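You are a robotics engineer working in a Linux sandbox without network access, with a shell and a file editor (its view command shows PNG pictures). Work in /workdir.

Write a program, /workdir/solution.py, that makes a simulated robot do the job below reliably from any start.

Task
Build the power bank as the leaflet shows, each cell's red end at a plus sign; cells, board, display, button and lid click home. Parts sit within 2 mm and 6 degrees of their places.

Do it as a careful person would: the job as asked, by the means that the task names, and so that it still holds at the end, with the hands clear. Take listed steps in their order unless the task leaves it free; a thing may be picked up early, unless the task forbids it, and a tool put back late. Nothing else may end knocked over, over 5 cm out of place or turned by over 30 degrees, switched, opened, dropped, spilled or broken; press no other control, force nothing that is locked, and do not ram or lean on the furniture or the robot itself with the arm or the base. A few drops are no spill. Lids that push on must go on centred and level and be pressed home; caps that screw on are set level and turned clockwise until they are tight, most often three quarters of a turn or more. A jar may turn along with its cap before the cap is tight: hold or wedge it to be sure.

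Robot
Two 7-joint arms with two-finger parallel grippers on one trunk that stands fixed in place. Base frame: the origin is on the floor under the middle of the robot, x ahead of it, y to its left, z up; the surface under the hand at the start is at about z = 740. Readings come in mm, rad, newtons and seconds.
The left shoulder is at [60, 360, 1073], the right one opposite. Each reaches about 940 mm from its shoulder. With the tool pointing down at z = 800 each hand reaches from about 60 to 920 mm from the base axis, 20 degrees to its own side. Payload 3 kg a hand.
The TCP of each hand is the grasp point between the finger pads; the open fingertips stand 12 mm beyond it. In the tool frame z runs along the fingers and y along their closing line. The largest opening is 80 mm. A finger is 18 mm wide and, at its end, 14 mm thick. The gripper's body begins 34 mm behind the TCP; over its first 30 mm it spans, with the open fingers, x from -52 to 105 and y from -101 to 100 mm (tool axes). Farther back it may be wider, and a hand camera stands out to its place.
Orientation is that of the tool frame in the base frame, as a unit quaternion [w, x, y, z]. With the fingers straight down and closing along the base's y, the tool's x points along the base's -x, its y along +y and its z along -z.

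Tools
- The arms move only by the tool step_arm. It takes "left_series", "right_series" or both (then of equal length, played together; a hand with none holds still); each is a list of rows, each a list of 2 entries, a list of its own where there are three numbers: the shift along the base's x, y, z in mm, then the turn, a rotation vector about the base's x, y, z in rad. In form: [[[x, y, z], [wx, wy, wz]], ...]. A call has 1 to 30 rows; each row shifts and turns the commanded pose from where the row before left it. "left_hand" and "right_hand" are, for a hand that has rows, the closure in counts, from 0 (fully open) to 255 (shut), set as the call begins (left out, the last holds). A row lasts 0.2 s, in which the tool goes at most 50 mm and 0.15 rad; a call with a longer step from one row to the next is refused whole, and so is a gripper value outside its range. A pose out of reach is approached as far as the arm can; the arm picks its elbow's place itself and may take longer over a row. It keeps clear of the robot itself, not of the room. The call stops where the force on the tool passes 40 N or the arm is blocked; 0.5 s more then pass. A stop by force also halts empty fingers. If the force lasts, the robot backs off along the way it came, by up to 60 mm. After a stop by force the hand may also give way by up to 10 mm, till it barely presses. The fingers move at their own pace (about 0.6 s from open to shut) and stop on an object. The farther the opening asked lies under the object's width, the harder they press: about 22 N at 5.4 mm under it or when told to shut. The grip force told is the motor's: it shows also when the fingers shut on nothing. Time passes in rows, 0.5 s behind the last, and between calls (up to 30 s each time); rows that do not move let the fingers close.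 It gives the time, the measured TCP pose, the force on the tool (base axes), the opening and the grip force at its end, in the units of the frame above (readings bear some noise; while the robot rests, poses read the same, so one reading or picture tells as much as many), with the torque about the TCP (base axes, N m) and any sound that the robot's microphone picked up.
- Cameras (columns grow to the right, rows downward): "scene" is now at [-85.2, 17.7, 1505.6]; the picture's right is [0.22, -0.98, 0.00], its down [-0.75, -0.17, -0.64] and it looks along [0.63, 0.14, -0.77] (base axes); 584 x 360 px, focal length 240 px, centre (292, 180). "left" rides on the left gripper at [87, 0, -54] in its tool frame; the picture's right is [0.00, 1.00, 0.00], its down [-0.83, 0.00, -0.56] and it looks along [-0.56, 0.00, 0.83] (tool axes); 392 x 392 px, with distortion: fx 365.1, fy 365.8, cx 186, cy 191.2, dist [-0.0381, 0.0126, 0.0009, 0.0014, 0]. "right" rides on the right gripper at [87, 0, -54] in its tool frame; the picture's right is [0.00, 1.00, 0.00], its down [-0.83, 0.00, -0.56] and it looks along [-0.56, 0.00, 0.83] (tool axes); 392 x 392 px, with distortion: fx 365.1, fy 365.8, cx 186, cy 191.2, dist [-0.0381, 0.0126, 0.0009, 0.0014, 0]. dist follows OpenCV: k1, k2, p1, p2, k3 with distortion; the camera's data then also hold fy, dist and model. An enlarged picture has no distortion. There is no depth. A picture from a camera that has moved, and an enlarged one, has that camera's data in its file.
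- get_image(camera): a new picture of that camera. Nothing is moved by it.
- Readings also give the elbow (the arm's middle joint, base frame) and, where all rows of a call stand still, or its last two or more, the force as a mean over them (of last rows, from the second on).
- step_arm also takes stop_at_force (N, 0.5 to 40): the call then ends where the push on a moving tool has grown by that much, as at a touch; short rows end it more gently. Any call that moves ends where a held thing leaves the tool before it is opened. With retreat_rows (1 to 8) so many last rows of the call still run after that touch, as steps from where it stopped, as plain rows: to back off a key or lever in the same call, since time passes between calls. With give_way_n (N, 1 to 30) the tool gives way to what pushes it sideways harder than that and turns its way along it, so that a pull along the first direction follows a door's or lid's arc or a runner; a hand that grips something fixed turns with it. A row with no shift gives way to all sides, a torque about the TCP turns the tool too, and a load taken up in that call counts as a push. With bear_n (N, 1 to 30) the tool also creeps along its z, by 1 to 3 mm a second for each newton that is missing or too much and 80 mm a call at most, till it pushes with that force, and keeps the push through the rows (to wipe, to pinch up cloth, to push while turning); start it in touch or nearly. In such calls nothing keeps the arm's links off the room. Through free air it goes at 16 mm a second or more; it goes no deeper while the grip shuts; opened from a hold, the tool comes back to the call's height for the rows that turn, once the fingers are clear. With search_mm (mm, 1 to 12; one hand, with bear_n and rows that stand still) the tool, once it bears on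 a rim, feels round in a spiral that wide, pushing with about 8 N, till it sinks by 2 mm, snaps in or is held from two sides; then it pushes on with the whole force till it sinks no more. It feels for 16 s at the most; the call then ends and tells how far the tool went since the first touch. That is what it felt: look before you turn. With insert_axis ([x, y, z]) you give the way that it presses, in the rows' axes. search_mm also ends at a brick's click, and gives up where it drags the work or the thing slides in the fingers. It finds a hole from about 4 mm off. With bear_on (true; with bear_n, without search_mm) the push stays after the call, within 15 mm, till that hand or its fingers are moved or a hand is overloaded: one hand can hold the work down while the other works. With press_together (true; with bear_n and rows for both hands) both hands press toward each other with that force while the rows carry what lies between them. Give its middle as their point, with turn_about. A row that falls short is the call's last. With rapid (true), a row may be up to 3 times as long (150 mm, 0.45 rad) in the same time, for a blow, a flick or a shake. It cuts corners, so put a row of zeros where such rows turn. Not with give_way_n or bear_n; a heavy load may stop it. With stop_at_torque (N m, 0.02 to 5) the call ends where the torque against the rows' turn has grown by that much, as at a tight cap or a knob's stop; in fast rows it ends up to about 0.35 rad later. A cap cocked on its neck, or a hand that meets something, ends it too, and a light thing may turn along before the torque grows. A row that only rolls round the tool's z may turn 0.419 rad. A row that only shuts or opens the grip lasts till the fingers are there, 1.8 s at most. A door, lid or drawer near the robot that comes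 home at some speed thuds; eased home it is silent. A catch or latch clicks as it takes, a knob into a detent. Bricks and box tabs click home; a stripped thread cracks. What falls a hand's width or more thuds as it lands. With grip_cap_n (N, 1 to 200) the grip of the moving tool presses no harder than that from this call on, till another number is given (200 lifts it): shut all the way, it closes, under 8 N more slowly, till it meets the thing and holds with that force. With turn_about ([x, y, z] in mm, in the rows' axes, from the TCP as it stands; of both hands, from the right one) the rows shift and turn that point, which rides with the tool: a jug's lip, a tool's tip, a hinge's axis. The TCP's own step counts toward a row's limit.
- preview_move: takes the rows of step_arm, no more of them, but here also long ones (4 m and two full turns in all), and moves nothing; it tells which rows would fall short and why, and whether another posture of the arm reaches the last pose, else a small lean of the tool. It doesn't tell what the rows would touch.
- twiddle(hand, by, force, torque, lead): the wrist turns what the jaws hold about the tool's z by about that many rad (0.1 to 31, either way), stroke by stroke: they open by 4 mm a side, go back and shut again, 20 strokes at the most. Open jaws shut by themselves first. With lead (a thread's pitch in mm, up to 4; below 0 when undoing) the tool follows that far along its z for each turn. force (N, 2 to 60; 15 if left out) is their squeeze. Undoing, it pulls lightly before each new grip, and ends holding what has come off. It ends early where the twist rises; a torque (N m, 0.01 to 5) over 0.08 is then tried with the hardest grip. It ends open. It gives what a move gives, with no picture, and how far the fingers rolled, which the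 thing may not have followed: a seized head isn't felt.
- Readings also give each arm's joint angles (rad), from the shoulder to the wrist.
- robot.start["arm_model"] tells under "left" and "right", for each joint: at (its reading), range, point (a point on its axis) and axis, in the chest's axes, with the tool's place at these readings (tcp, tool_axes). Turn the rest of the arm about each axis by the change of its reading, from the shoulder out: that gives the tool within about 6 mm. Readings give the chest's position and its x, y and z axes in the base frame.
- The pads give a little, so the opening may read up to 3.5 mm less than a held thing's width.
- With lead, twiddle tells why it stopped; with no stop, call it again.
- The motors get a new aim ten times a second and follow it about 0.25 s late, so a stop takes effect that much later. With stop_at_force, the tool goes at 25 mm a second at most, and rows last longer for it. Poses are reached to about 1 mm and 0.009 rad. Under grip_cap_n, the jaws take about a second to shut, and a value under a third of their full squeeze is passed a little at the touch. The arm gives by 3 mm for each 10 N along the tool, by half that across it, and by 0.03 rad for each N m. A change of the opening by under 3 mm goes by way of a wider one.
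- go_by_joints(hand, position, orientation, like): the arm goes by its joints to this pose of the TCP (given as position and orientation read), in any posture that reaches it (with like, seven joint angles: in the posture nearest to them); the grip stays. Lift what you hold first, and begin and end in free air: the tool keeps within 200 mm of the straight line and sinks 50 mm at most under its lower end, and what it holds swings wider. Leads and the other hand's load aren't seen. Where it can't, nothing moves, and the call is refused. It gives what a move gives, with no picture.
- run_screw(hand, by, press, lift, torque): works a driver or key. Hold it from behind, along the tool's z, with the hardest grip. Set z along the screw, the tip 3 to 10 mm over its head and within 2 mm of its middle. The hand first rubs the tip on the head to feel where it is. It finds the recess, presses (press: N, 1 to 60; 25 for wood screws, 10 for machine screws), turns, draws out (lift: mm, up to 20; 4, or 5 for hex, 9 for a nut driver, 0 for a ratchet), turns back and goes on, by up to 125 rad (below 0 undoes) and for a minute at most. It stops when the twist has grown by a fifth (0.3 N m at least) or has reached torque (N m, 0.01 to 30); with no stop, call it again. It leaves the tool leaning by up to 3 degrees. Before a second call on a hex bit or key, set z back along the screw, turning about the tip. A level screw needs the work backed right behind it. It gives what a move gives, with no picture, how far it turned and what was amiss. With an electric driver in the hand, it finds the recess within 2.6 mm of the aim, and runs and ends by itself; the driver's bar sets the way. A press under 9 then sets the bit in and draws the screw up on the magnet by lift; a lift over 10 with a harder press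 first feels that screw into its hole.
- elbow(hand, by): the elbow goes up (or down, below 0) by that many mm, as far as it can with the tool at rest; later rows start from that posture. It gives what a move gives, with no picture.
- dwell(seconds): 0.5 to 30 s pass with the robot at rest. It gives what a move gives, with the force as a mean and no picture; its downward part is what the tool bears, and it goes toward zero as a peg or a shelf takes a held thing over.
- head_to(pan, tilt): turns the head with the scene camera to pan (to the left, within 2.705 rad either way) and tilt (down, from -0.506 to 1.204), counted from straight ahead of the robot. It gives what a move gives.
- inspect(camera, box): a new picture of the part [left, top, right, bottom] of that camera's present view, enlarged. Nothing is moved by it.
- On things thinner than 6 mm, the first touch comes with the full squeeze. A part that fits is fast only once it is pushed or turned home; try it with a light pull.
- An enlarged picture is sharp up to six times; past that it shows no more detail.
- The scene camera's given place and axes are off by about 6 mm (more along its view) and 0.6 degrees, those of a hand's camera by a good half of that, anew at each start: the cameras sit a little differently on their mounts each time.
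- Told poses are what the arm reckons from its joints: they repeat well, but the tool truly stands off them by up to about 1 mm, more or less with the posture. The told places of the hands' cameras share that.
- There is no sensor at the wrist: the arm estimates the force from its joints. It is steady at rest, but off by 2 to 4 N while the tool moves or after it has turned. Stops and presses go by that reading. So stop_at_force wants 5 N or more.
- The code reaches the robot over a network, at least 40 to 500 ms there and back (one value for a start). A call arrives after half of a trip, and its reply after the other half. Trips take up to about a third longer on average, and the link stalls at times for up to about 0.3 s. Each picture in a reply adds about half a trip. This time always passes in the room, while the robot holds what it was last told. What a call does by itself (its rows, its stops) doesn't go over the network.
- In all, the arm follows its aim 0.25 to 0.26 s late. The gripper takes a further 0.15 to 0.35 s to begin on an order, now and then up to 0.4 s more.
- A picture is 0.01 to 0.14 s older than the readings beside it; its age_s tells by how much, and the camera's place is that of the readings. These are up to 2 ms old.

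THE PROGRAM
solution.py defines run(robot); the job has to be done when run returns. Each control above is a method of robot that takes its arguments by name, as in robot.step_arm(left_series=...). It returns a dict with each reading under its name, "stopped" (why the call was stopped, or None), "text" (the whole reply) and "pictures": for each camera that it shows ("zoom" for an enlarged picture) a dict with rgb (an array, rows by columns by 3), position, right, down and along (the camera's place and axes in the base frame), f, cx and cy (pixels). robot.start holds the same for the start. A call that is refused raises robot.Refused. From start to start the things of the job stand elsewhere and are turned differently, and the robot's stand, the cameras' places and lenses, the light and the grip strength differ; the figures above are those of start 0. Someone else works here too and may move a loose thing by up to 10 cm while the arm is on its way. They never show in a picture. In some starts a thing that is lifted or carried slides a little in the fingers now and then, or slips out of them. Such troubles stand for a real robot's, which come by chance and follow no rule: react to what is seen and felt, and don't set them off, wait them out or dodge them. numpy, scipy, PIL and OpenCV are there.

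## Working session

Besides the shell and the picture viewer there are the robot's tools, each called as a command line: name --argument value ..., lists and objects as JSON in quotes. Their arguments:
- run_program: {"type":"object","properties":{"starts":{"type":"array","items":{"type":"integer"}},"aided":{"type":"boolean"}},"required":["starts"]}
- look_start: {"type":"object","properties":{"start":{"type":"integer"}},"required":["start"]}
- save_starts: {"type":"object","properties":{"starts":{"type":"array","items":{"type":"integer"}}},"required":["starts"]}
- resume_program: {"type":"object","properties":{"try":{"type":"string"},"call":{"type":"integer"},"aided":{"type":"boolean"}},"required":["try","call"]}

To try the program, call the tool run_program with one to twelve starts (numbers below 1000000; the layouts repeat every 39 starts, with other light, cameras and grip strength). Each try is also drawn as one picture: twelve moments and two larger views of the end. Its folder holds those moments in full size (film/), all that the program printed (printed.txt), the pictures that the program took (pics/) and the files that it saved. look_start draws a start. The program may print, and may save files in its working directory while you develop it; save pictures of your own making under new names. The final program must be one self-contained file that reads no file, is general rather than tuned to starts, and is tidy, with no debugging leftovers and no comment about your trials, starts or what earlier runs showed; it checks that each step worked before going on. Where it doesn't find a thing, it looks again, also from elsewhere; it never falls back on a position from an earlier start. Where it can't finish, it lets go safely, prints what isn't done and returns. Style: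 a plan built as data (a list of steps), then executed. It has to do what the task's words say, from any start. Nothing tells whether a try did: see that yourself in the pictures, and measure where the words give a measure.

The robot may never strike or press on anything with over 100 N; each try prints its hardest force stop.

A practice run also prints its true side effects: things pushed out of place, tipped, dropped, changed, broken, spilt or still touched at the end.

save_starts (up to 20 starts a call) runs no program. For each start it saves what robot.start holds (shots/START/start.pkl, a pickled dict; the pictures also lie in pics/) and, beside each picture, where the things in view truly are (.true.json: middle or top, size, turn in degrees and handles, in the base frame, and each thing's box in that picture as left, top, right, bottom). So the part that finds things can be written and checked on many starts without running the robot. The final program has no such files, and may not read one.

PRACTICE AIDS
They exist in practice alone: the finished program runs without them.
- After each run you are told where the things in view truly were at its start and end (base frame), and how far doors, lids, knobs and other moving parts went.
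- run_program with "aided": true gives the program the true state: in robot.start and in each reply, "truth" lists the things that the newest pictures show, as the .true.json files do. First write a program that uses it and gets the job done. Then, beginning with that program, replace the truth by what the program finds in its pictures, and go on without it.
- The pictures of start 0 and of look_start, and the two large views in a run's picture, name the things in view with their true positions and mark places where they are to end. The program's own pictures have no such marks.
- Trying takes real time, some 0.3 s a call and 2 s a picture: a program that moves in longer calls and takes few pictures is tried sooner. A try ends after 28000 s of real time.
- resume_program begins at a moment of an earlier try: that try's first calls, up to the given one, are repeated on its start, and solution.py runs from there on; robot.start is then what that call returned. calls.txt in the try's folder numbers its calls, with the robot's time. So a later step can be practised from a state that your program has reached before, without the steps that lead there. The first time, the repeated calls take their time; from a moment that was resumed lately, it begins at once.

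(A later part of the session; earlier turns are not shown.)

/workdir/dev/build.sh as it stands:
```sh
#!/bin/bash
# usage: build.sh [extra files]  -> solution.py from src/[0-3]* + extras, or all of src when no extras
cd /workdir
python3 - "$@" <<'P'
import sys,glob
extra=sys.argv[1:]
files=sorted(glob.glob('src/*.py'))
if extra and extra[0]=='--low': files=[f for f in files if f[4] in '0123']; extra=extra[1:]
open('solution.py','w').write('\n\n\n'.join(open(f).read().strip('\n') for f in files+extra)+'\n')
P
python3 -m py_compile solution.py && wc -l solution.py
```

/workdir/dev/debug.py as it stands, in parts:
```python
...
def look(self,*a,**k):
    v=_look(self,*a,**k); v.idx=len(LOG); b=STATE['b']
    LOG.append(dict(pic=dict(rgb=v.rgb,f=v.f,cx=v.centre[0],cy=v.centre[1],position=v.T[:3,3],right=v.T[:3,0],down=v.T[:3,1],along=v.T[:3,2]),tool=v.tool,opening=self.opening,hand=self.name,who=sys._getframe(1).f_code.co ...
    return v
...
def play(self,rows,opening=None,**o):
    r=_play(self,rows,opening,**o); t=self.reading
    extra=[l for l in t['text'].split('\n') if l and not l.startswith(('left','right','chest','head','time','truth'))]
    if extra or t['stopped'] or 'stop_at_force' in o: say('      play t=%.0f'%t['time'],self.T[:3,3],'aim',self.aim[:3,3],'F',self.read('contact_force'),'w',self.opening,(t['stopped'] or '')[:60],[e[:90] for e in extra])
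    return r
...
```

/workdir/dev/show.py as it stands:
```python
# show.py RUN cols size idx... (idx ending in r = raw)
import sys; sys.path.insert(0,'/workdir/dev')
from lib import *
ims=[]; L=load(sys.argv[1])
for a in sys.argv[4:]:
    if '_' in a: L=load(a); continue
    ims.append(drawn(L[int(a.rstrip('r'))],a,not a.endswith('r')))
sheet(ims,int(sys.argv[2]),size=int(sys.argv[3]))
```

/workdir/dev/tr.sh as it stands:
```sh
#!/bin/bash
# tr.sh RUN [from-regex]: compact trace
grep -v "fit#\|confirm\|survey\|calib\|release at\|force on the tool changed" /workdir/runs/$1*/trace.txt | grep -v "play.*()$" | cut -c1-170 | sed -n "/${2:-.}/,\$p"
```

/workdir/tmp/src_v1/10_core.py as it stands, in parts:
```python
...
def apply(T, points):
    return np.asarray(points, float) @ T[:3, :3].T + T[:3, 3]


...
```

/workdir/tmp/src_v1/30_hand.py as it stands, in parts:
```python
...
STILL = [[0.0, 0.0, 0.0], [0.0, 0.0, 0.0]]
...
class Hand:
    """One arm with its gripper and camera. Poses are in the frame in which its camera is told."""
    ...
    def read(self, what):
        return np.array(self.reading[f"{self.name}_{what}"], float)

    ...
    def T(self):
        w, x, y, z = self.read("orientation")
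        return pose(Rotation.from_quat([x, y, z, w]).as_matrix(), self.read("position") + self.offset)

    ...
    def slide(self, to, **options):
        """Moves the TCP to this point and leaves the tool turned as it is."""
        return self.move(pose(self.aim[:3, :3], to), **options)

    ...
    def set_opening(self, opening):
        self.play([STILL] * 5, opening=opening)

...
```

run_program --starts '[18,34,26,4,8,28]'

```text
start 18: the program ran to its end; ended at 113 s after 57 calls; force stops 0; side effects: none; picture: runs/016_start18/film.png
truly, at the start (base frame, mm): power bank case middle [559.0, 104.0, 747.0], turned -81.0 degrees; contact bridge middle [583.0, -106.0, 752.0], turned -75.0 degrees; port plate middle [594.0, -146.0, 753.0], turned -75.0 degrees; torch plate middle [604.0, -187.0, 753.0], turned -75.0 degrees; round cell middle [419.0, 247.0, 749.0], turned 102.0 degrees; round cell middle [549.0, 273.0, 753.0], turned -88.0 degrees; round cell middle [551.0, 440.0, 749.0], turned -2.0 degrees; round cell middle [751.0, 317.0, 749.0], turned 78.0 degrees; charging board middle [473.0, -8.0, 747.0], turned -53.0 degrees; charge display middle [529.0, -194.0, 754.0], turned -75.0 degrees; button cap middle [456.0, -182.0, 756.0], turned -75.0 degrees; power bank lid middle [403.0, 37.0, 747.0], turned -112.0 degrees; cell board middle [574.0, 274.0, 746.0], turned -88.0 degrees; fittings board middle [526.0, -164.0, 745.0], turned -75.0 degrees; torch lamp middle [538.0, -352.0, 754.0], turned -90.0 degrees; round loudspeaker middle [588.0, -352.0, 754.0], turned -90.0 degrees
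truly, at the end (base frame, mm): power bank case middle [559.0, 104.0, 747.0], turned -81.0 degrees; contact bridge middle [583.0, -106.0, 752.0], turned -75.0 degrees; port plate middle [594.0, -146.0, 753.0], turned -75.0 degrees; torch plate middle [604.0, -187.0, 753.0], turned -75.0 degrees; round cell middle [419.0, 247.0, 749.0], turned 102.0 degrees; round cell middle [549.0, 273.0, 753.0], turned -88.0 degrees; round cell middle [551.0, 440.0, 749.0], turned -2.0 degrees; round cell middle [751.0, 317.0, 749.0], turned 78.0 degrees; charging board middle [473.0, -8.0, 747.0], turned -53.0 degrees; charge display middle [529.0, -194.0, 754.0], turned -75.0 degrees; power bank lid middle [403.0, 37.0, 747.0], turned -112.0 degrees; main board middle [475.0, -390.0, 752.0], turned -90.0 degrees; earpiece middle [538.0, -390.0, 753.0], turned -90.0 degrees; microphone middle [538.0, -430.0, 753.0], turned -90.0 degrees; torch lamp middle [538.0, -352.0, 754.0], turned -90.0 degrees; small parts board middle [560.0, -390.0, 745.0], turned -90.0 degrees
contact bridge: the contact bridge is not where it was
contact bridge: the contact bridge is not where it was
contact bridge: the contact bridge is not where it was
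seated 0 t=113

start 34: the program ran to its end; ended at 214 s after 109 calls; force stops 0; side effects: none; picture: runs/016_start34/film.png
truly, at the start (base frame, mm): power bank case middle [655.0, 28.0, 747.0], turned -67.0 degrees; contact bridge middle [669.0, -179.0, 752.0], turned -94.0 degrees; port plate middle [666.0, -221.0, 753.0], turned -94.0 degrees; torch plate middle [663.0, -263.0, 753.0], turned -94.0 degrees; round cell middle [406.0, 298.0, 749.0], turned -36.0 degrees; round cell middle [531.0, 185.0, 752.0], turned 124.0 degrees; round cell middle [710.0, 320.0, 749.0], turned -31.0 degrees; round cell middle [646.0, 190.0, 752.0], turned 119.0 degrees; charging board middle [413.0, 113.0, 747.0], turned 140.0 degrees; charge display middle [589.0, -246.0, 754.0], turned -94.0 degrees; power bank lid middle [459.0, 46.0, 747.0], turned 2.0 degrees; fittings board middle [596.0, -216.0, 745.0], turned -94.0 degrees; round loudspeaker middle [588.0, -402.0, 754.0], turned -90.0 degrees; slim battery middle [648.0, -440.0, 754.0], turned -90.0 degrees; small parts board middle [560.0, -440.0, 745.0], turned -90.0 degrees; cell board middle [560.0, 250.0, 746.0], turned -90.0 degrees
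truly, at the end (base frame, mm): power bank case middle [627.0, 21.0, 747.0], turned -90.0 degrees; torch plate middle [663.0, -263.0, 753.0], turned -94.0 degrees; round cell middle [406.0, 298.0, 749.0], turned -36.0 degrees; round cell middle [638.0, 72.0, 751.0], turned -90.0 degrees; round cell middle [710.0, 320.0, 749.0], turned -31.0 degrees; round cell middle [646.0, 190.0, 752.0], turned 119.0 degrees; charging board middle [413.0, 113.0, 747.0], turned 140.0 degrees; button cap middle [524.0, -211.0, 756.0], turned -94.0 degrees; power bank lid middle [459.0, 46.0, 747.0], turned 2.0 degrees; main board middle [475.0, -440.0, 752.0], turned -90.0 degrees; torch lamp middle [538.0, -402.0, 754.0], turned -90.0 degrees; earpiece middle [538.0, -440.0, 753.0], turned -90.0 degrees; microphone middle [538.0, -480.0, 753.0], turned -90.0 degrees; small parts board middle [560.0, -440.0, 745.0], turned -90.0 degrees; round loudspeaker middle [588.0, -402.0, 754.0], turned -90.0 degrees; vibration motor middle [588.0, -440.0, 754.0], turned -90.0 degrees
second far cell: the right hand falls short
second far cell: the right hand falls short
second far cell: the right hand falls short
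seated 2 t=214

start 26: the program ran to its end; ended at 596 s after 308 calls; force stops 0; side effects: none; picture: runs/016_start26/film.png
truly, at the start (base frame, mm): power bank case middle [559.0, 49.0, 747.0], turned 15.0 degrees; contact bridge middle [592.0, -165.0, 752.0], turned -106.0 degrees; port plate middle [581.0, -205.0, 753.0], turned -106.0 degrees; torch plate middle [569.0, -245.0, 753.0], turned -106.0 degrees; round cell middle [471.0, 201.0, 753.0], turned 22.0 degrees; round cell middle [613.0, 362.0, 749.0], turned -172.0 degrees; round cell middle [632.0, 329.0, 749.0], turned -27.0 degrees; round cell middle [713.0, 109.0, 749.0], turned -95.0 degrees; charging board middle [594.0, -52.0, 747.0], turned -54.0 degrees; power bank lid middle [739.0, -155.0, 747.0], turned -86.0 degrees; cell board middle [560.0, 250.0, 746.0], turned -90.0 degrees; fittings board middle [513.0, -186.0, 745.0], turned -106.0 degrees; round loudspeaker middle [588.0, -402.0, 754.0], turned -90.0 degrees; slim battery middle [648.0, -440.0, 754.0], turned -90.0 degrees; small parts board middle [560.0, -440.0, 745.0], turned -90.0 degrees; power bank leaflet middle [911.0, -38.0, 873.0], turned -88.0 degrees
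truly, at the end (base frame, mm): power bank case middle [561.0, 52.0, 747.0], turned 16.0 degrees; port plate middle [645.0, 76.0, 751.0], turned -164.0 degrees; round cell middle [510.0, 49.0, 751.0], turned 16.0 degrees; round cell middle [517.0, 28.0, 751.0], turned 16.0 degrees; round cell middle [578.0, 68.0, 751.0], turned 16.0 degrees; round cell middle [584.0, 47.0, 751.0], turned 16.0 degrees; charge display middle [623.0, 76.0, 758.0], turned -166.0 degrees; button cap middle [628.0, 58.0, 760.0], turned -118.0 degrees; power bank lid middle [561.0, 52.0, 758.0], turned 16.0 degrees; main board middle [475.0, -440.0, 752.0], turned -90.0 degrees; torch lamp middle [538.0, -402.0, 754.0], turned -90.0 degrees; earpiece middle [538.0, -440.0, 753.0], turned -90.0 degrees; microphone middle [538.0, -480.0, 753.0], turned -90.0 degrees; small parts board middle [560.0, -440.0, 745.0], turned -90.0 degrees; round loudspeaker middle [588.0, -402.0, 754.0], turned -90.0 degrees; vibration motor middle [588.0, -440.0, 754.0], turned -90.0 degrees
second near cell: the cell is not where it was
seated 11 t=596

start 4: the program ran to its end; ended at 634 s after 345 calls; force stops 0; side effects: none; picture: runs/016_start4/film.png
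truly, at the start (base frame, mm): power bank case middle [753.0, -54.0, 747.0], turned -73.0 degrees; contact bridge middle [622.0, -159.0, 752.0], turned -92.0 degrees; port plate middle [621.0, -201.0, 753.0], turned -92.0 degrees; torch plate middle [620.0, -243.0, 753.0], turned -92.0 degrees; round cell middle [576.0, 154.0, 753.0], turned 10.0 degrees; round cell middle [638.0, 295.0, 749.0], turned -25.0 degrees; round cell middle [635.0, 200.0, 753.0], turned -90.0 degrees; round cell middle [635.0, 47.0, 749.0], turned 176.0 degrees; charging board middle [645.0, -342.0, 747.0], turned -166.0 degrees; charge display middle [545.0, -228.0, 754.0], turned -92.0 degrees; button cap middle [479.0, -196.0, 756.0], turned -92.0 degrees; power bank lid middle [473.0, -11.0, 747.0], turned -129.0 degrees; torch lamp middle [588.0, -452.0, 754.0], turned -90.0 degrees; fittings board middle [551.0, -199.0, 745.0], turned -92.0 degrees; round loudspeaker middle [638.0, -452.0, 754.0], turned -90.0 degrees; main board middle [525.0, -490.0, 752.0], turned -90.0 degrees
truly, at the end (base frame, mm): power bank case middle [653.0, -32.0, 747.0], turned -149.0 degrees; port plate middle [577.0, -77.0, 751.0], turned -149.0 degrees; round cell middle [630.0, -33.0, 751.0], turned -149.0 degrees; round cell middle [641.0, -52.0, 751.0], turned -149.0 degrees; round cell middle [690.0, 3.0, 751.0], turned -149.0 degrees; round cell middle [702.0, -16.0, 751.0], turned -149.0 degrees; charge display middle [599.0, -72.0, 758.0], turned -149.0 degrees; button cap middle [589.0, -55.0, 760.0], turned -108.0 degrees; power bank lid middle [653.0, -32.0, 758.0], turned -149.0 degrees; main board middle [525.0, -490.0, 752.0], turned -90.0 degrees; torch lamp middle [588.0,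 -452.0, 754.0], turned -90.0 degrees; earpiece middle [588.0, -490.0, 753.0], turned -90.0 degrees; microphone middle [588.0, -530.0, 753.0], turned -90.0 degrees; small parts board middle [610.0, -490.0, 745.0], turned -90.0 degrees; round loudspeaker middle [638.0, -452.0, 754.0], turned -90.0 degrees; fittings board middle [551.0, -199.0, 745.0], turned -92.0 degrees
charging board: the charging board is not where it was
seated 11 t=634

start 8: the program ran to its end; ended at 575 s after 318 calls; force stops 0; side effects: none; picture: runs/016_start8/film.png
truly, at the start (base frame, mm): power bank case middle [621.0, 55.0, 747.0], turned -92.0 degrees; contact bridge middle [653.0, -174.0, 752.0], turned -109.0 degrees; port plate middle [640.0, -213.0, 753.0], turned -109.0 degrees; torch plate middle [626.0, -253.0, 753.0], turned -109.0 degrees; round cell middle [467.0, 306.0, 753.0], turned 47.0 degrees; round cell middle [514.0, 126.0, 749.0], turned 136.0 degrees; round cell middle [598.0, 356.0, 752.0], turned -74.0 degrees; round cell middle [802.0, 176.0, 749.0], turned 54.0 degrees; charging board middle [773.0, 71.0, 747.0], turned -22.0 degrees; charge display middle [559.0, -217.0, 754.0], turned -109.0 degrees; power bank lid middle [703.0, 76.0, 747.0], turned -85.0 degrees; torch lamp middle [588.0, -402.0, 754.0], turned -90.0 degrees; round loudspeaker middle [638.0, -402.0, 754.0], turned -90.0 degrees; vibration motor middle [638.0, -440.0, 754.0], turned -90.0 degrees; earpiece middle [588.0, -440.0, 753.0], turned -90.0 degrees; small parts board middle [610.0, -440.0, 745.0], turned -90.0 degrees
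truly, at the end (base frame, mm): power bank case middle [625.0, 55.0, 747.0], turned -92.0 degrees; contact bridge middle [625.0, 70.0, 750.0], turned -92.0 degrees; torch plate middle [626.0, -253.0, 753.0], turned -109.0 degrees; round cell middle [613.0, 34.0, 751.0], turned -92.0 degrees; round cell middle [638.0, 105.0, 751.0], turned -92.0 degrees; round cell middle [635.0, 34.0, 751.0], turned -92.0 degrees; round cell middle [616.0, 105.0, 751.0], turned -92.0 degrees; charging board middle [622.0, -15.0, 753.0], turned -92.0 degrees; charge display middle [628.0, -11.0, 758.0], turned -92.0 degrees; button cap middle [507.0, -166.0, 756.0], turned -111.0 degrees; power bank lid middle [703.0, 76.0, 747.0], turned -85.0 degrees; main board middle [525.0, -440.0, 752.0], turned -90.0 degrees; torch lamp middle [588.0, -402.0, 754.0], turned -90.0 degrees; earpiece middle [588.0, -440.0, 753.0], turned -90.0 degrees; microphone middle [588.0, -480.0, 753.0], turned -90.0 degrees; cell board middle [573.0, 288.0, 746.0], turned -74.0 degrees
charging board: the charging board is not where it was
button: the button does not go into its place
button: the button does not go into its place
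button: the button does not go into its place
seated 7 t=575

start 28: the program ran to its end; ended at 535 s after 306 calls; force stops 0; side effects: none; picture: runs/016_start28/film.png
truly, at the start (base frame, mm): power bank case middle [603.0, 51.0, 747.0], turned -39.0 degrees; contact bridge middle [680.0, -93.0, 752.0], turned -90.0 degrees; port plate middle [680.0, -135.0, 753.0], turned -90.0 degrees; torch plate middle [680.0, -177.0, 753.0], turned -90.0 degrees; round cell middle [620.0, 243.0, 752.0], turned 54.0 degrees; round cell middle [662.0, 218.0, 752.0], turned -98.0 degrees; round cell middle [540.0, 370.0, 749.0], turned -149.0 degrees; round cell middle [699.0, 138.0, 749.0], turned -75.0 degrees; charging board middle [719.0, -242.0, 747.0], turned 3.0 degrees; charge display middle [605.0, -165.0, 754.0], turned -90.0 degrees; power bank lid middle [467.0, 38.0, 747.0], turned -88.0 degrees; fittings board middle [610.0, -135.0, 745.0], turned -90.0 degrees; round loudspeaker middle [638.0, -352.0, 754.0], turned -90.0 degrees; torch lamp middle [588.0, -352.0, 754.0], turned -90.0 degrees; slim battery middle [698.0, -390.0, 754.0], turned -90.0 degrees; small parts board middle [610.0, -390.0, 745.0], turned -90.0 degrees
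truly, at the end (base frame, mm): power bank case middle [606.0, 53.0, 747.0], turned -38.0 degrees; port plate middle [675.0, -1.0, 751.0], turned -38.0 degrees; round cell middle [574.0, 92.0, 751.0], turned -38.0 degrees; round cell middle [616.0, 31.0, 751.0], turned -38.0 degrees; round cell middle [629.0, 49.0, 751.0], turned -38.0 degrees; round cell middle [560.0, 74.0, 751.0], turned -38.0 degrees; charge display middle [662.0, 18.0, 758.0], turned -38.0 degrees; button cap middle [650.0, 3.0, 760.0], turned -73.0 degrees; power bank lid middle [606.0, 54.0, 758.0], turned -38.0 degrees; main board middle [525.0, -390.0, 752.0], turned -90.0 degrees; earpiece middle [588.0, -390.0, 753.0], turned -90.0 degrees; microphone middle [588.0, -430.0, 753.0], turned -90.0 degrees; torch lamp middle [588.0, -352.0, 754.0], turned -90.0 degrees; back shell middle [525.0, -585.0, 745.0], turned -90.0 degrees; small parts board middle [610.0, -390.0, 745.0], turned -90.0 degrees; vibration motor middle [638.0, -390.0, 754.0], turned -90.0 degrees
seated 11 t=535
```

View /workdir/runs/016_start28/film.png

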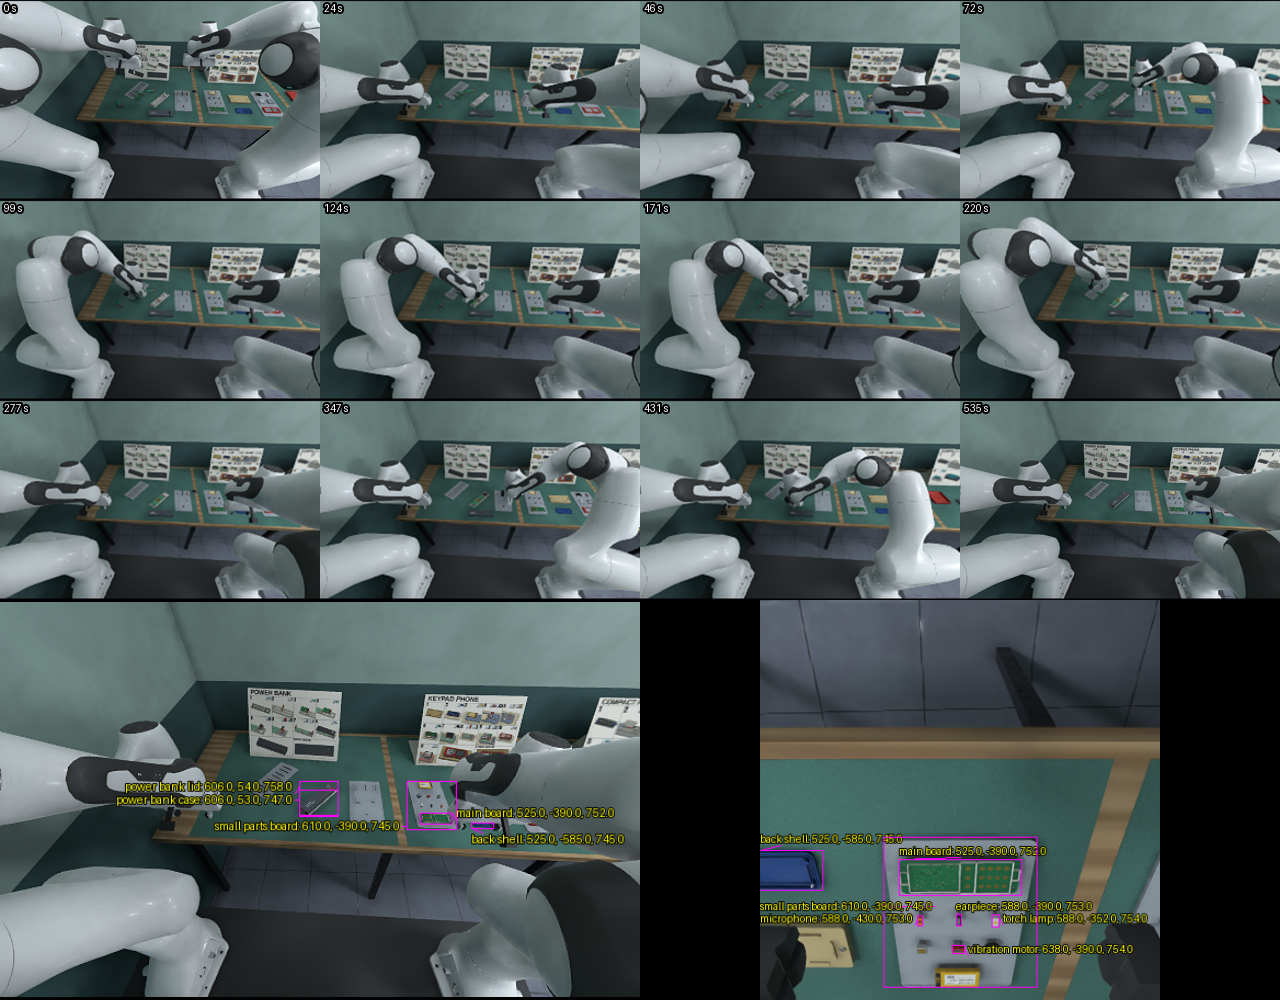

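```bash
cd /workdir; for s in 28 26 4; do dev/tr.sh 016_start$s/ "= lid" 2>/dev/null; done; echo; dev/tr.sh 016_start34 "second far" | head -12; dev/tr.sh 016_start8 "= button" | head -32; grep -A8 "====" runs/016_start18/trace.txt | head -14 | cut -c1-170
```

```text
===== second far cell t=168
  !! travel the right hand falls short
===== second far cell t=179
  !! travel the right hand falls short
===== second far cell t=194
  !! travel the right hand falls short
===== button t=365
  picked button right cost 0.00 w 9.00 twist -15.19
  inhand [0.04 0.09 0.41 -0.47 -0.01 -0.15]
  inhand [0.05 0.02 0.47 -0.45 -0.01 -0.15]
  aligned [-0.48 -0.09 13.33 -0.16 0.26 0.17]
  lowered [0.64 -0.17 3.83 -0.16 0.10 0.16]
  inhand [0.03 0.06 0.47 -0.36 -0.01 -0.15]
  aligned [0.31 0.15 12.75 -0.07 0.26 0.15]
  lowered [0.76 0.55 3.35 -0.06 -0.07 0.15]
  inhand [0.04 -0.00 0.49 -0.48 -0.02 -0.15]
  aligned [-0.22 -0.31 13.49 -0.19 0.09 0.13]
  lowered [0.63 0.21 3.78 -0.19 0.09 0.13]
  inhand [0.03 -0.23 0.61 -0.68 -0.01 -0.15]
  aligned [0.35 -0.31 12.54 0.10 0.10 0.13]
  lowered [0.52 -0.02 4.09 0.10 0.10 0.13]
  !! set_in the button does not go into its place
  lowered [0.47 0.11 0.17 -0.12 0.01 -0.26]
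===== button t=436
  picked button right cost 0.00 w 8.70 twist 28.08
  inhand [0.03 -0.19 0.44 -0.19 -0.27 0.25]
  aligned [-0.49 -0.20 13.18 0.16 -0.18 -0.09]
  lowered [-0.95 -0.50 3.98 0.16 -0.18 -0.09]
  inhand [0.10 0.02 0.61 -0.18 -0.29 0.25]
  aligned [-0.50 0.31 12.93 0.18 -0.20 -0.11]
  lowered [-0.48 -0.09 3.92 0.12 -0.10 -0.11]
  inhand [0.14 0.22 0.72 -0.01 -0.38 0.25]
  aligned [0.29 0.31 12.75 0.17 0.01 -0.12]
  lowered [-0.78 -0.77 3.30 -0.05 0.15 -0.12]
  inhand [0.16 0.30 0.77 0.05 -0.40 0.25]
  aligned [0.04 0.25 13.30 0.23 -0.02 -0.11]
  lowered [-0.77 -1.07 3.84 0.23 -0.02 -0.11]
  !! set_in the button does not go into its place
===== contact bridge t=50
    fit#15 confirm case s=0.86 [558.5 103.8 740.0 0.11 -0.19 -81.31] d [-4.86 -0.61 -0.27 0.43]
    fit#15 confirm case s=0.30 [558.2 103.4 740.6 0.04 -0.36 98.98] d [-5.16 -1.09 0.31 0.75]
    fit#15 confirm case s=0.86 [558.5 103.8 740.0 0.13 -0.19 -81.31] d [-0.01 -0.00 0.00 0.02]
  confirm case 0.86
  case at [558.5 103.8 740.0 0.13 -0.19 -81.31]
    fit#17 confirm contact bridge s=0.75 [580.6 -108.2 747.9 -1.09 0.41 -75.24] d [-4.38 0.01 7.93 1.27]
    fit#17 confirm contact bridge s=0.65 [580.1 -108.3 748.5 -1.32 0.44 -75.23] d [-0.39 -0.11 0.55 0.23]
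  confirm contact bridge 0.86
--
===== contact bridge t=73
    fit#20 confirm contact bridge s=0.29 [581.8 -107.9 751.0 4.15 0.36 -75.31] d [-8.20 -3.32 11.02 4.31]
    fit#20 confirm contact bridge s=0.51 [581.4 -108.0 751.6 5.62 0.37 -75.31] d [-0.66 -0.18 0.56 1.48]
  confirm contact bridge 0.89
```

```bash
cd /workdir && sed -i 's#runs/$1\*/trace#runs/$1/trace#' dev/tr.sh; for s in 28 26 4; do dev/tr.sh 016_start$s "= lid"; done; grep -A16 "= second far" runs/016_start34/trace.txt | head -9 | cut -c1-260; grep -A24 "= button" runs/016_start8/trace.txt | head -24 | cut -c1-200; grep -B14 "= button" runs/016_start8/trace.txt | head -14 | cut -c1-200
```

```text
===== lid t=473
  picked lid right cost 0.03 w 48.00 twist 6.58
  inhand [0.15 0.61 0.13 0.57 0.05 -0.47]
  aligned [-0.17 0.39 18.60 0.04 0.16 -0.21]
  lowered [-0.37 -0.05 1.54 0.08 0.42 -0.10]
  offset (0.59 1.24 0.39) clicks 0
  pressed 1.55 clicks 1
  offset (0.68 -1.28 0.32) clicks 1
===== lid t=509
  pulled lid 1.06 [698.2 -159.5 739.4 -0.00 -0.01 -85.76]
  shifted lid inf False
  picked lid right cost 0.27 w 48.10 twist 36.19
  inhand [-0.53 -0.42 1.27 0.05 0.20 0.37]
  aligned [0.77 0.51 17.76 -0.00 -0.40 -0.13]
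  lowered [0.33 0.57 0.60 -0.07 -0.04 -0.24]
  offset (0.34 1.09 0.71) clicks 0
      play t=570 [560.4 50.38 789.4] aim [560.6 50.43 790.0] F [0.30 -0.50 -0.70] w 0.00  (heard: snap)
  pressed 0.84 clicks 1
  offset (0.33 0.34 0.50) clicks 1
===== lid t=587
  picked lid right cost 0.01 w 48.20 twist -32.96
  inhand [0.14 0.30 0.60 -0.03 0.19 -0.22]
  aligned [-0.08 -0.59 18.78 -0.14 -0.16 0.36]
  lowered [-0.56 -0.73 1.93 -0.16 0.21 0.36]
  inhand [0.10 0.17 0.95 -0.08 0.51 -0.11]
  aligned [0.14 0.08 19.07 -0.00 -0.01 0.12]
  lowered [0.07 -0.05 1.11 -0.05 0.24 0.12]
      play t=627 [605.2 -60.38 767.4] aim [605.4 -60.54 767.4] F [-1.40 1.30 0.20] w 54.20  (heard: snap)
  offset (0.41 0.69 0.52) clicks 1
===== second far cell t=168
    fit#31 confirm cell s=0.78 [405.7 298.7 749.6 0.00 -0.12 -36.17] d [1.10 0.01 -1.30 1.43]
    fit#31 confirm cell s=0.78 [405.7 298.7 749.5 0.00 -0.15 -36.18] d [0.03 -0.01 -0.04 0.03]
  confirm cell 0.87
  !! travel the right hand falls short
===== second far cell t=179
    fit#33 confirm cell s=0.79 [405.8 298.6 749.7 -0.00 1.13 -35.75] d [-0.18 0.25 0.49 1.13]
    fit#33 confirm cell s=0.78 [405.6 298.6 749.8 0.00 1.20 -35.74] d [-0.11 0.02 0.15 0.08]
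  confirm cell 0.87
===== button t=365
    fit#62 confirm button s=0.73 [506.5 -167.7 750.8 -0.07 -0.26 -36.92] d [-7.50 -1.58 10.74 0.27]
    fit#62 confirm button s=0.73 [506.2 -167.8 751.4 0.01 -0.35 -36.92] d [-0.37 -0.09 0.54 0.12]
  confirm button 0.90
    fit#63 pick button s=0.77 [505.6 -167.4 751.1 0.01 -0.43 -36.92] d [-0.59 0.42 -0.31 0.09]
      play t=377 [504.6 -167.0 768.2] aim [505.5 -167.3 768.1] F [0.20 -0.50 1.10] w 23.70  ()
  picked button right cost 0.00 w 9.00 twist -15.19
    fit#64 see_held button s=0.39 [607.1 -11.63 768.5 -0.45 0.05 -2.06] d [-0.39 0.04 0.32 0.33]
    fit#64 see_held button s=0.68 [606.7 -11.92 768.7 -0.61 0.28 -2.07] d [-0.78 -0.23 0.53 0.51]
  inhand [0.04 0.09 0.41 -0.47 -0.01 -0.15]
    fit#64 see_case case s=0.71 [624.3 55.65 739.0 0.18 0.12 -92.27] d [-0.22 1.74 -1.82 0.10]
    fit#65 see_held button s=0.71 [608.2 -9.80 766.9 -0.09 -0.09 -2.08] d [-0.00 -0.08 0.06 0.02]
  inhand [0.05 0.02 0.47 -0.45 -0.01 -0.15]
    fit#65 see_case case s=0.72 [624.3 55.88 738.9 0.18 0.12 -92.26] d [0.04 0.23 -0.10 0.01]
  aligned [-0.48 -0.09 13.33 -0.16 0.26 0.17]
  release at 1.50
      play t=390 [608.2 -10.02 779.2] aim [608.6 -9.83 779.6] F [0.80 -0.20 -0.10] w 9.00  ()
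      play t=392 [609.2 -10.02 775.4] aim [609.2 -10.02 775.4] F [-0.50 0.20 2.40] w 9.00 stopped in row 8 (right hand): the force on the tool changed (heard: snap stopped in row 8 (right hand): the f
  lowered [0.64 -0.17 3.83 -0.16 0.10 0.16]
    fit#66 see_held button s=0.73 [609.0 -9.74 766.5 0.02 -0.11 -2.07] d [-0.01 0.03 -0.01 0.09]
  inhand [0.03 0.06 0.47 -0.36 -0.01 -0.15]
    fit#66 see_case case s=0.70 [624.3 55.72 739.1 0.18 0.12 -92.25] d [-0.03 -0.16 0.19 0.02]
  aligned [0.31 0.15 12.75 -0.07 0.26 0.15]
  release at 1.50
    fit#58 see_case case s=0.64 [624.6 54.14 740.7 0.17 0.06 -92.43] d [-1.09 -0.71 -0.34 0.06]
  aligned [-0.29 -0.45 12.81 0.13 -0.03 -0.28]
  release at 3.00
      play t=348 [627.2 -12.89 780.1] aim [627.9 -12.36 780.2] F [-0.40 -0.40 0.50] w 19.80  ()
      play t=351 [628.1 -12.19 772.5] aim [627.9 -12.36 772.2] F [1.10 -0.60 1.10] w 19.80  ()
  lowered [0.19 -0.19 0.31 0.13 -0.03 -0.28]
    fit#59 offset_of display s=0.78 [627.6 -12.73 757.2 -0.28 -0.32 87.56] d [-0.19 -0.58 0.65 0.29]
    fit#59 see_case case s=0.62 [624.4 53.67 740.9 0.18 0.08 -92.44] d [-0.20 -0.47 0.17 0.03]
  offset (0.10 1.51 0.27) clicks 0
      play t=362 [628.5 -12.14 773.2] aim [628.5 -12.14 773.2] F [-0.80 -0.40 0.70] w 0.00 stopped in row 14 (right hand): the force on the tool change (heard: snap, pop stopped in row 14 (right hand)
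  pressed 0.55 clicks 1
    fit#60 offset_of display s=0.78 [627.5 -12.66 756.0 -0.40 -0.22 87.54] d [-0.11 -0.03 -0.16 0.26]
    fit#60 see_case case s=0.61 [624.5 53.91 740.8 0.19 0.12 -92.37] d [0.13 0.22 -0.08 0.08]
  offset (0.41 0.51 0.25) clicks 1
```

```bash
cd /workdir && for r in runs/016*; do echo $r $(grep -o "=====.*t=\|heard: [a-z, ]*" $r/trace.txt | sed 's/ stopped.*//; s/===== //; s/ t=//; s/heard: /</' | tr '\n' ' '); done; grep -n "heard\|offset\|pressed" runs/016_start8/trace.txt | grep -v fit | sed -n 18,40p | cut -c1-120; python3 dev/show.py 016_start8 3 520 55r 59r 60r 64 66r 016_start18 17
```

```text
runs/016_start18 contact bridge contact bridge contact bridge
runs/016_start26 contact bridge first far cell <snap second far cell <snap first near cell <snap second near cell second near cell <snap charging board <snap display <snap, pop button <snap torch plate port plate lid <snap
runs/016_start28 contact bridge first far cell <snap second far cell <snap first near cell <snap second near cell <snap charging board <snap display <snap, pop button <snap <snap, pop torch plate port plate lid <snap
runs/016_start34 contact bridge first far cell <snap second far cell second far cell second far cell
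runs/016_start4 contact bridge first far cell <snap second far cell <snap first near cell <snap second near cell <snap charging board charging board <snap display <snap, pop button <snap torch plate port plate lid <snap
runs/016_start8 contact bridge first far cell <snap second far cell <snap first near cell <snap second near cell <snap charging board charging board <snap display <snap, pop button <snap button button
149:  offset (0.52 1.15 0.70) clicks 0
150:      play t=319 [630.5 -11.11 770.0] aim [630.5 -11.11 770.0] F [0.20 1.40 2.20] w 0.00 stopped in row 13 (left han
151:  pressed 0.26 clicks 1
154:  offset (0.38 0.30 1.62) clicks 1
172:  offset (0.10 1.51 0.27) clicks 0
173:      play t=362 [628.5 -12.14 773.2] aim [628.5 -12.14 773.2] F [-0.80 -0.40 0.70] w 0.00 stopped in row 14 (right 
174:  pressed 0.55 clicks 1
177:  offset (0.41 0.51 0.25) clicks 1
195:      play t=392 [609.2 -10.02 775.4] aim [609.2 -10.02 775.4] F [-0.50 0.20 2.40] w 9.00 stopped in row 8 (right ha
```

View /workdir/tmp/v.png

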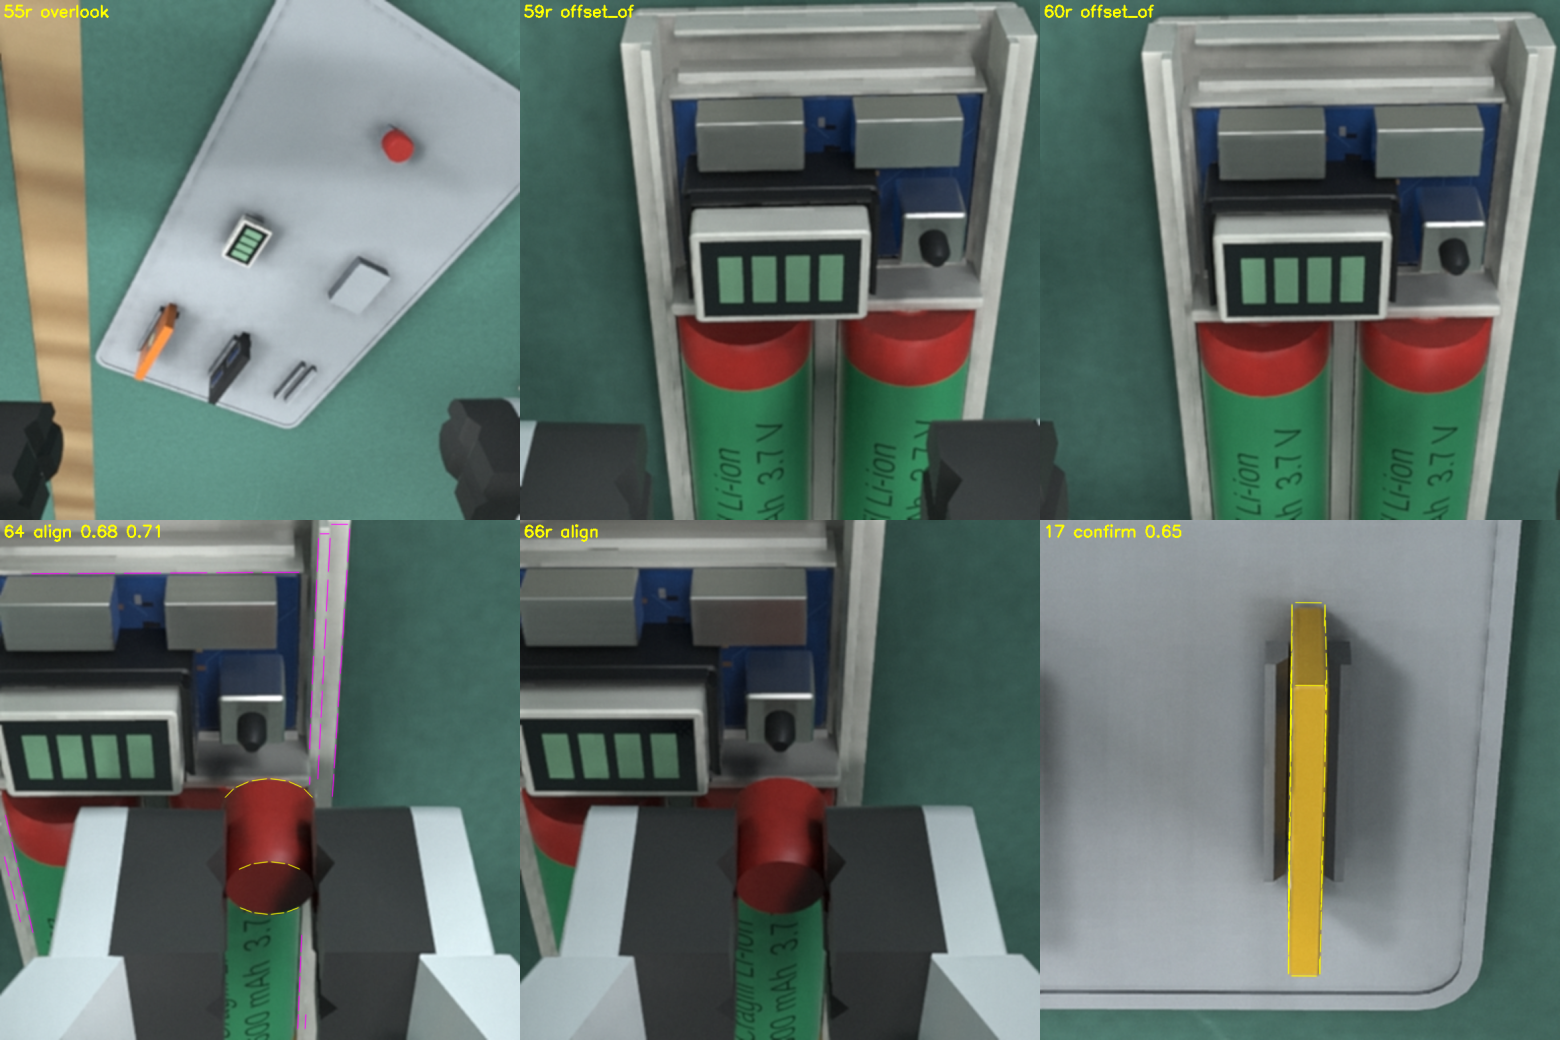

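```bash
cd /workdir && ls runs/016_start8; awk '{print}' runs/016_start8/calls.txt | cut -c1-110 | grep -n "" | sed -n '1,3p;180,206p'; grep -c "pop" runs/015*/trace.txt runs/014*/trace.txt; grep pop runs/016_start28/trace.txt | cut -c1-260
```

```text
bench.pkl
calls.txt
film
film.png
log.pkl
pics
printed.txt
solution.py
trace.txt
1:1 3.2 s step_arm
2:2 6.6 s step_arm
3:3 8.9 s step_arm
180:180 329.8 s inspect
181:181 330.3 s inspect
182:182 333.8 s step_arm
183:183 334.0 s inspect
184:184 335.1 s step_arm
185:185 337.9 s step_arm
186:186 340.2 s step_arm
187:187 341.6 s step_arm
188:188 345.3 s step_arm
189:189 345.4 s inspect
190:190 347.2 s step_arm
191:191 348.4 s step_arm
192:192 351.3 s step_arm
193:193 353.1 s step_arm
194:194 355.4 s step_arm
195:195 355.5 s inspect
196:196 357.7 s step_arm
197:197 358.9 s step_arm
198:198 362.4 s step_arm
199:199 363.4 s step_arm
200:200 365.3 s step_arm
201:201 365.4 s inspect
202:202 369.4 s step_arm
203:203 369.6 s inspect
204:204 370.0 s inspect
205:205 373.0 s step_arm
206:206 373.2 s inspect
runs/015_start18/trace.txt:0
runs/015_start19/trace.txt:0
runs/015_start26/trace.txt:1
runs/015_start30/trace.txt:0
runs/014_start18/trace.txt:0
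runs/014_start19/trace.txt:0
runs/014_start6/trace.txt:0
      play t=370 [662.3 16.77 772.3] aim [662.3 16.77 772.3] F [-1.60 -0.90 2.40] w 0.00 stopped in row 13 (right hand): the force on the tool change (heard: snap, pop stopped in row 13 (right hand): the force on the tool changed by as much as was asked; the)
      play t=408 [651.5 2.27 776.7] aim [651.5 2.27 776.7] F [0.60 -1.50 0.60] w 0.00 stopped in row 13 (right hand): the force on the tool change (heard: snap, pop stopped in row 13 (right hand): the force on the tool changed by as much as was asked; the)
```

```bash
cd /workdir && cat > dev/exp5.py <<'P'
def run(robot):
    h=Hand(robot,'right')
    def show(tag):
        t=h.reading; print(tag,np.round(h.T[2,3],2),np.round(h.read('contact_force'),1),[l for l in t['text'].split('\n') if 'heard' in l])
    h.play([STILL]*4); h.aim=h.T; show('start')
    h.slide(np.r_[h.T[:2,3],775.5],stride=2); show('near')
    for k in range(22):
        h.play([[[0,0,-0.5],[0,0,0]]]+[STILL]*3); show(k)
        if h.read('contact_force')[2]>22: break
    for k in range(6):
        h.play([[[0,0,2],[0,0,0]]]+[STILL]*3); show('up')
P
dev/build.sh --low dev/exp5.py
```

```text
940 solution.py
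```

resume_program --try "016_start8" --call 197

```text
start 8: the program crashed; ended at 359 s after 0 calls; force stops 0; side effects: none; picture: runs/017_start8/film.png
truly, at the start (base frame, mm): power bank case middle [621.0, 55.0, 747.0], turned -92.0 degrees; contact bridge middle [653.0, -174.0, 752.0], turned -109.0 degrees; port plate middle [640.0, -213.0, 753.0], turned -109.0 degrees; torch plate middle [626.0, -253.0, 753.0], turned -109.0 degrees; round cell middle [467.0, 306.0, 753.0], turned 47.0 degrees; round cell middle [514.0, 126.0, 749.0], turned 136.0 degrees; round cell middle [598.0, 356.0, 752.0], turned -74.0 degrees; round cell middle [802.0, 176.0, 749.0], turned 54.0 degrees; charging board middle [773.0, 71.0, 747.0], turned -22.0 degrees; charge display middle [559.0, -217.0, 754.0], turned -109.0 degrees; power bank lid middle [703.0, 76.0, 747.0], turned -85.0 degrees; torch lamp middle [588.0, -402.0, 754.0], turned -90.0 degrees; round loudspeaker middle [638.0, -402.0, 754.0], turned -90.0 degrees; vibration motor middle [638.0, -440.0, 754.0], turned -90.0 degrees; earpiece middle [588.0, -440.0, 753.0], turned -90.0 degrees; small parts board middle [610.0, -440.0, 745.0], turned -90.0 degrees
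truly, at the end (base frame, mm): power bank case middle [624.0, 55.0, 747.0], turned -92.0 degrees; round cell middle [612.0, 34.0, 751.0], turned -92.0 degrees; round cell middle [637.0, 104.0, 751.0], turned -92.0 degrees; round cell middle [635.0, 33.0, 751.0], turned -92.0 degrees; round cell middle [615.0, 104.0, 751.0], turned -92.0 degrees; charging board middle [622.0, -15.0, 753.0], turned -92.0 degrees; charge display middle [628.0, -12.0, 759.0], turned -92.0 degrees; power bank lid middle [703.0, 76.0, 747.0], turned -85.0 degrees; fittings board middle [573.0, -190.0, 745.0], turned -109.0 degrees; cell board middle [573.0, 288.0, 746.0], turned -74.0 degrees; power bank leaflet middle [947.0, -44.0, 873.0], turned -89.0 degrees; small parts board middle [610.0, -440.0, 745.0], turned -90.0 degrees; slim battery middle [698.0, -440.0, 754.0], turned -90.0 degrees; main board middle [525.0, -440.0, 752.0], turned -90.0 degrees
Traceback (most recent call last):
  File "solution.py", line 931, in run
    h=Hand(robot,'right')
  File "solution.py", line 814, in __init__
    self.lens = robot.start["pictures"][name]
                ~~~~~~~~~~~~~~~~~~~~~~~^^^^^^
KeyError: 'right'
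```

```bash
cd /workdir && sed -i "s/^    h=Hand(robot,'right')/    robot.start.setdefault('pictures',{})['right']=None\n    h=Hand(robot,'right')/" dev/exp5.py && dev/build.sh --low dev/exp5.py
```

```text
941 solution.py
```

resume_program --try "016_start8" --call 197

```text
start 8: the program ran to its end; ended at 403 s after 30 calls; force stops 0; side effects: none; picture: runs/018_start8/film.png
truly, at the start (base frame, mm): power bank case middle [621.0, 55.0, 747.0], turned -92.0 degrees; contact bridge middle [653.0, -174.0, 752.0], turned -109.0 degrees; port plate middle [640.0, -213.0, 753.0], turned -109.0 degrees; torch plate middle [626.0, -253.0, 753.0], turned -109.0 degrees; round cell middle [467.0, 306.0, 753.0], turned 47.0 degrees; round cell middle [514.0, 126.0, 749.0], turned 136.0 degrees; round cell middle [598.0, 356.0, 752.0], turned -74.0 degrees; round cell middle [802.0, 176.0, 749.0], turned 54.0 degrees; charging board middle [773.0, 71.0, 747.0], turned -22.0 degrees; charge display middle [559.0, -217.0, 754.0], turned -109.0 degrees; power bank lid middle [703.0, 76.0, 747.0], turned -85.0 degrees; torch lamp middle [588.0, -402.0, 754.0], turned -90.0 degrees; round loudspeaker middle [638.0, -402.0, 754.0], turned -90.0 degrees; vibration motor middle [638.0, -440.0, 754.0], turned -90.0 degrees; earpiece middle [588.0, -440.0, 753.0], turned -90.0 degrees; small parts board middle [610.0, -440.0, 745.0], turned -90.0 degrees
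truly, at the end (base frame, mm): power bank case middle [625.0, 55.0, 747.0], turned -92.0 degrees; round cell middle [613.0, 34.0, 751.0], turned -92.0 degrees; round cell middle [638.0, 105.0, 751.0], turned -92.0 degrees; round cell middle [635.0, 34.0, 751.0], turned -92.0 degrees; round cell middle [616.0, 105.0, 751.0], turned -92.0 degrees; charging board middle [622.0, -15.0, 753.0], turned -92.0 degrees; charge display middle [628.0, -12.0, 758.0], turned -92.0 degrees; power bank lid middle [703.0, 76.0, 747.0], turned -85.0 degrees; fittings board middle [573.0, -190.0, 745.0], turned -109.0 degrees; cell board middle [573.0, 288.0, 746.0], turned -74.0 degrees; power bank leaflet middle [947.0, -44.0, 873.0], turned -89.0 degrees; small parts board middle [610.0, -440.0, 745.0], turned -90.0 degrees; slim battery middle [698.0, -440.0, 754.0], turned -90.0 degrees; main board middle [525.0, -440.0, 752.0], turned -90.0 degrees
start 783.4 [1.9 0.5 1.5] []
near 776.4 [0.7 0.8 0.9] []
0 775.4 [0.9 1.2 0.2] []
1 775.4 [0.8 1.3 0.6] []
2 774.5 [0.7 1.1 0.5] []
3 773.3 [0.2 0.4 0.3] ['heard: snap']
4 773.3 [0.4 0.4 0. ] []
5 773.2 [0.2 0.5 2.5] []
6 773.2 [0.3 0.7 2.7] []
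7 773.0 [-0.3  0.6  4.6] ['heard: pop']
8 773.0 [0.3 0.4 4.5] []
9 773.2 [-0.4  0.3  4.7] []
10 773.2 [-1.5 -0.3  6.2] []
11 773.2 [-1.  -0.3  6. ] []
12 773.1 [0.1 1.  7.7] []
13 773.1 [0.  0.7 7.8] []
14 772.8 [-1.9 -1.5 10.5] []
15 772.8 [0.  0.  9.3] []
16 772.8 [0.1 0.2 9.3] []
17 772.8 [-0.5 -0.5 11. ] []
18 772.7 [-1.  -1.  12.7] []
19 772.7 [-0.6 -0.4 12.4] []
20 772.8 [-0.7 -0.5 12.4] []
21 772.8 [-1.7 -1.4 14.8] []
up 772.9 [ 1.2 -0.6 10.7] []
up 773.0 [ 0.6 -0.3  7.4] []
up 773.1 [0.4 0.3 4.2] []
up 773.2 [ 1.1 -0.2  2.7] []
up 774.5 [ 1.3 -0.4 -1.3] []
up 776.7 [ 0.2  0.1 -0.7] []
```

```bash
cd /workdir && cat > dev/exp5.py <<'P'
def run(robot):
    robot.start.setdefault('pictures',{})['right']=dict(rgb=np.zeros((392,392,3)),f=365,cx=190,cy=190)
    h=Hand(robot,'right')
    def show(tag):
        t=h.reading; print(tag,np.round(h.T[2,3],2),np.round(h.read('contact_force'),1),h.opening,[l for l in t['text'].split('\n') if 'heard' in l])
    h.play([STILL]*4,opening=26); h.aim=h.T; show('start')
    h.slide(np.r_[627.9,-12.3,769.6],stride=3,stop_at_force=6); show('down')
    h.set_opening(0); show('shut')
    for k in range(6):
        h.play([[[0,0,2.5],[0,0,0]]]+[STILL]*3); show(k)
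    h.look(apply(h.T,[(0,0,15)]),45)
P
dev/build.sh --low dev/exp5.py
```

```text
940 solution.py
```

resume_program --try "016_start8" --call 200

```text
start 8: the program ran to its end; ended at 381 s after 10 calls; force stops 0; side effects: bank display is still touched; picture: runs/019_start8/film.png
truly, at the start (base frame, mm): power bank case middle [621.0, 55.0, 747.0], turned -92.0 degrees; contact bridge middle [653.0, -174.0, 752.0], turned -109.0 degrees; port plate middle [640.0, -213.0, 753.0], turned -109.0 degrees; torch plate middle [626.0, -253.0, 753.0], turned -109.0 degrees; round cell middle [467.0, 306.0, 753.0], turned 47.0 degrees; round cell middle [514.0, 126.0, 749.0], turned 136.0 degrees; round cell middle [598.0, 356.0, 752.0], turned -74.0 degrees; round cell middle [802.0, 176.0, 749.0], turned 54.0 degrees; charging board middle [773.0, 71.0, 747.0], turned -22.0 degrees; charge display middle [559.0, -217.0, 754.0], turned -109.0 degrees; power bank lid middle [703.0, 76.0, 747.0], turned -85.0 degrees; torch lamp middle [588.0, -402.0, 754.0], turned -90.0 degrees; round loudspeaker middle [638.0, -402.0, 754.0], turned -90.0 degrees; vibration motor middle [638.0, -440.0, 754.0], turned -90.0 degrees; earpiece middle [588.0, -440.0, 753.0], turned -90.0 degrees; small parts board middle [610.0, -440.0, 745.0], turned -90.0 degrees
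truly, at the end (base frame, mm): power bank case middle [624.0, 54.0, 755.0], turned -92.0 degrees; round cell middle [612.0, 34.0, 761.0], turned -92.0 degrees; round cell middle [637.0, 103.0, 755.0], turned -92.0 degrees; round cell middle [634.0, 33.0, 761.0], turned -92.0 degrees; round cell middle [615.0, 104.0, 755.0], turned -92.0 degrees; charging board middle [621.0, -15.0, 767.0], turned -92.0 degrees; charge display middle [627.0, -11.0, 772.0], turned -92.0 degrees; power bank lid middle [703.0, 76.0, 747.0], turned -85.0 degrees; fittings board middle [573.0, -190.0, 745.0], turned -109.0 degrees; cell board middle [573.0, 288.0, 746.0], turned -74.0 degrees; power bank leaflet middle [947.0, -44.0, 873.0], turned -89.0 degrees; small parts board middle [610.0, -440.0, 745.0], turned -90.0 degrees; slim battery middle [698.0, -440.0, 754.0], turned -90.0 degrees; main board middle [525.0, -440.0, 752.0], turned -90.0 degrees
start 799.5 [-1.2 -0.2 -2.3] 25.8 []
down 771.7 [ 0.1 -0.9  1.1] 25.8 ['heard: snap']
shut 771.9 [-0.6  0.   1.5] 19.8 []
0 773.3 [-0.1 -0.6 -0.8] 19.8 []
1 776.0 [-0.4 -0.6 -2.1] 19.8 []
2 778.3 [ 0.8 -0.4 -1.8] 19.8 []
3 781.0 [-0.7 -0.4 -3.1] 19.8 []
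4 783.6 [-0.2 -0.5 -2.5] 19.8 []
5 786.4 [ 0.8 -1.  -1.7] 19.8 []
```

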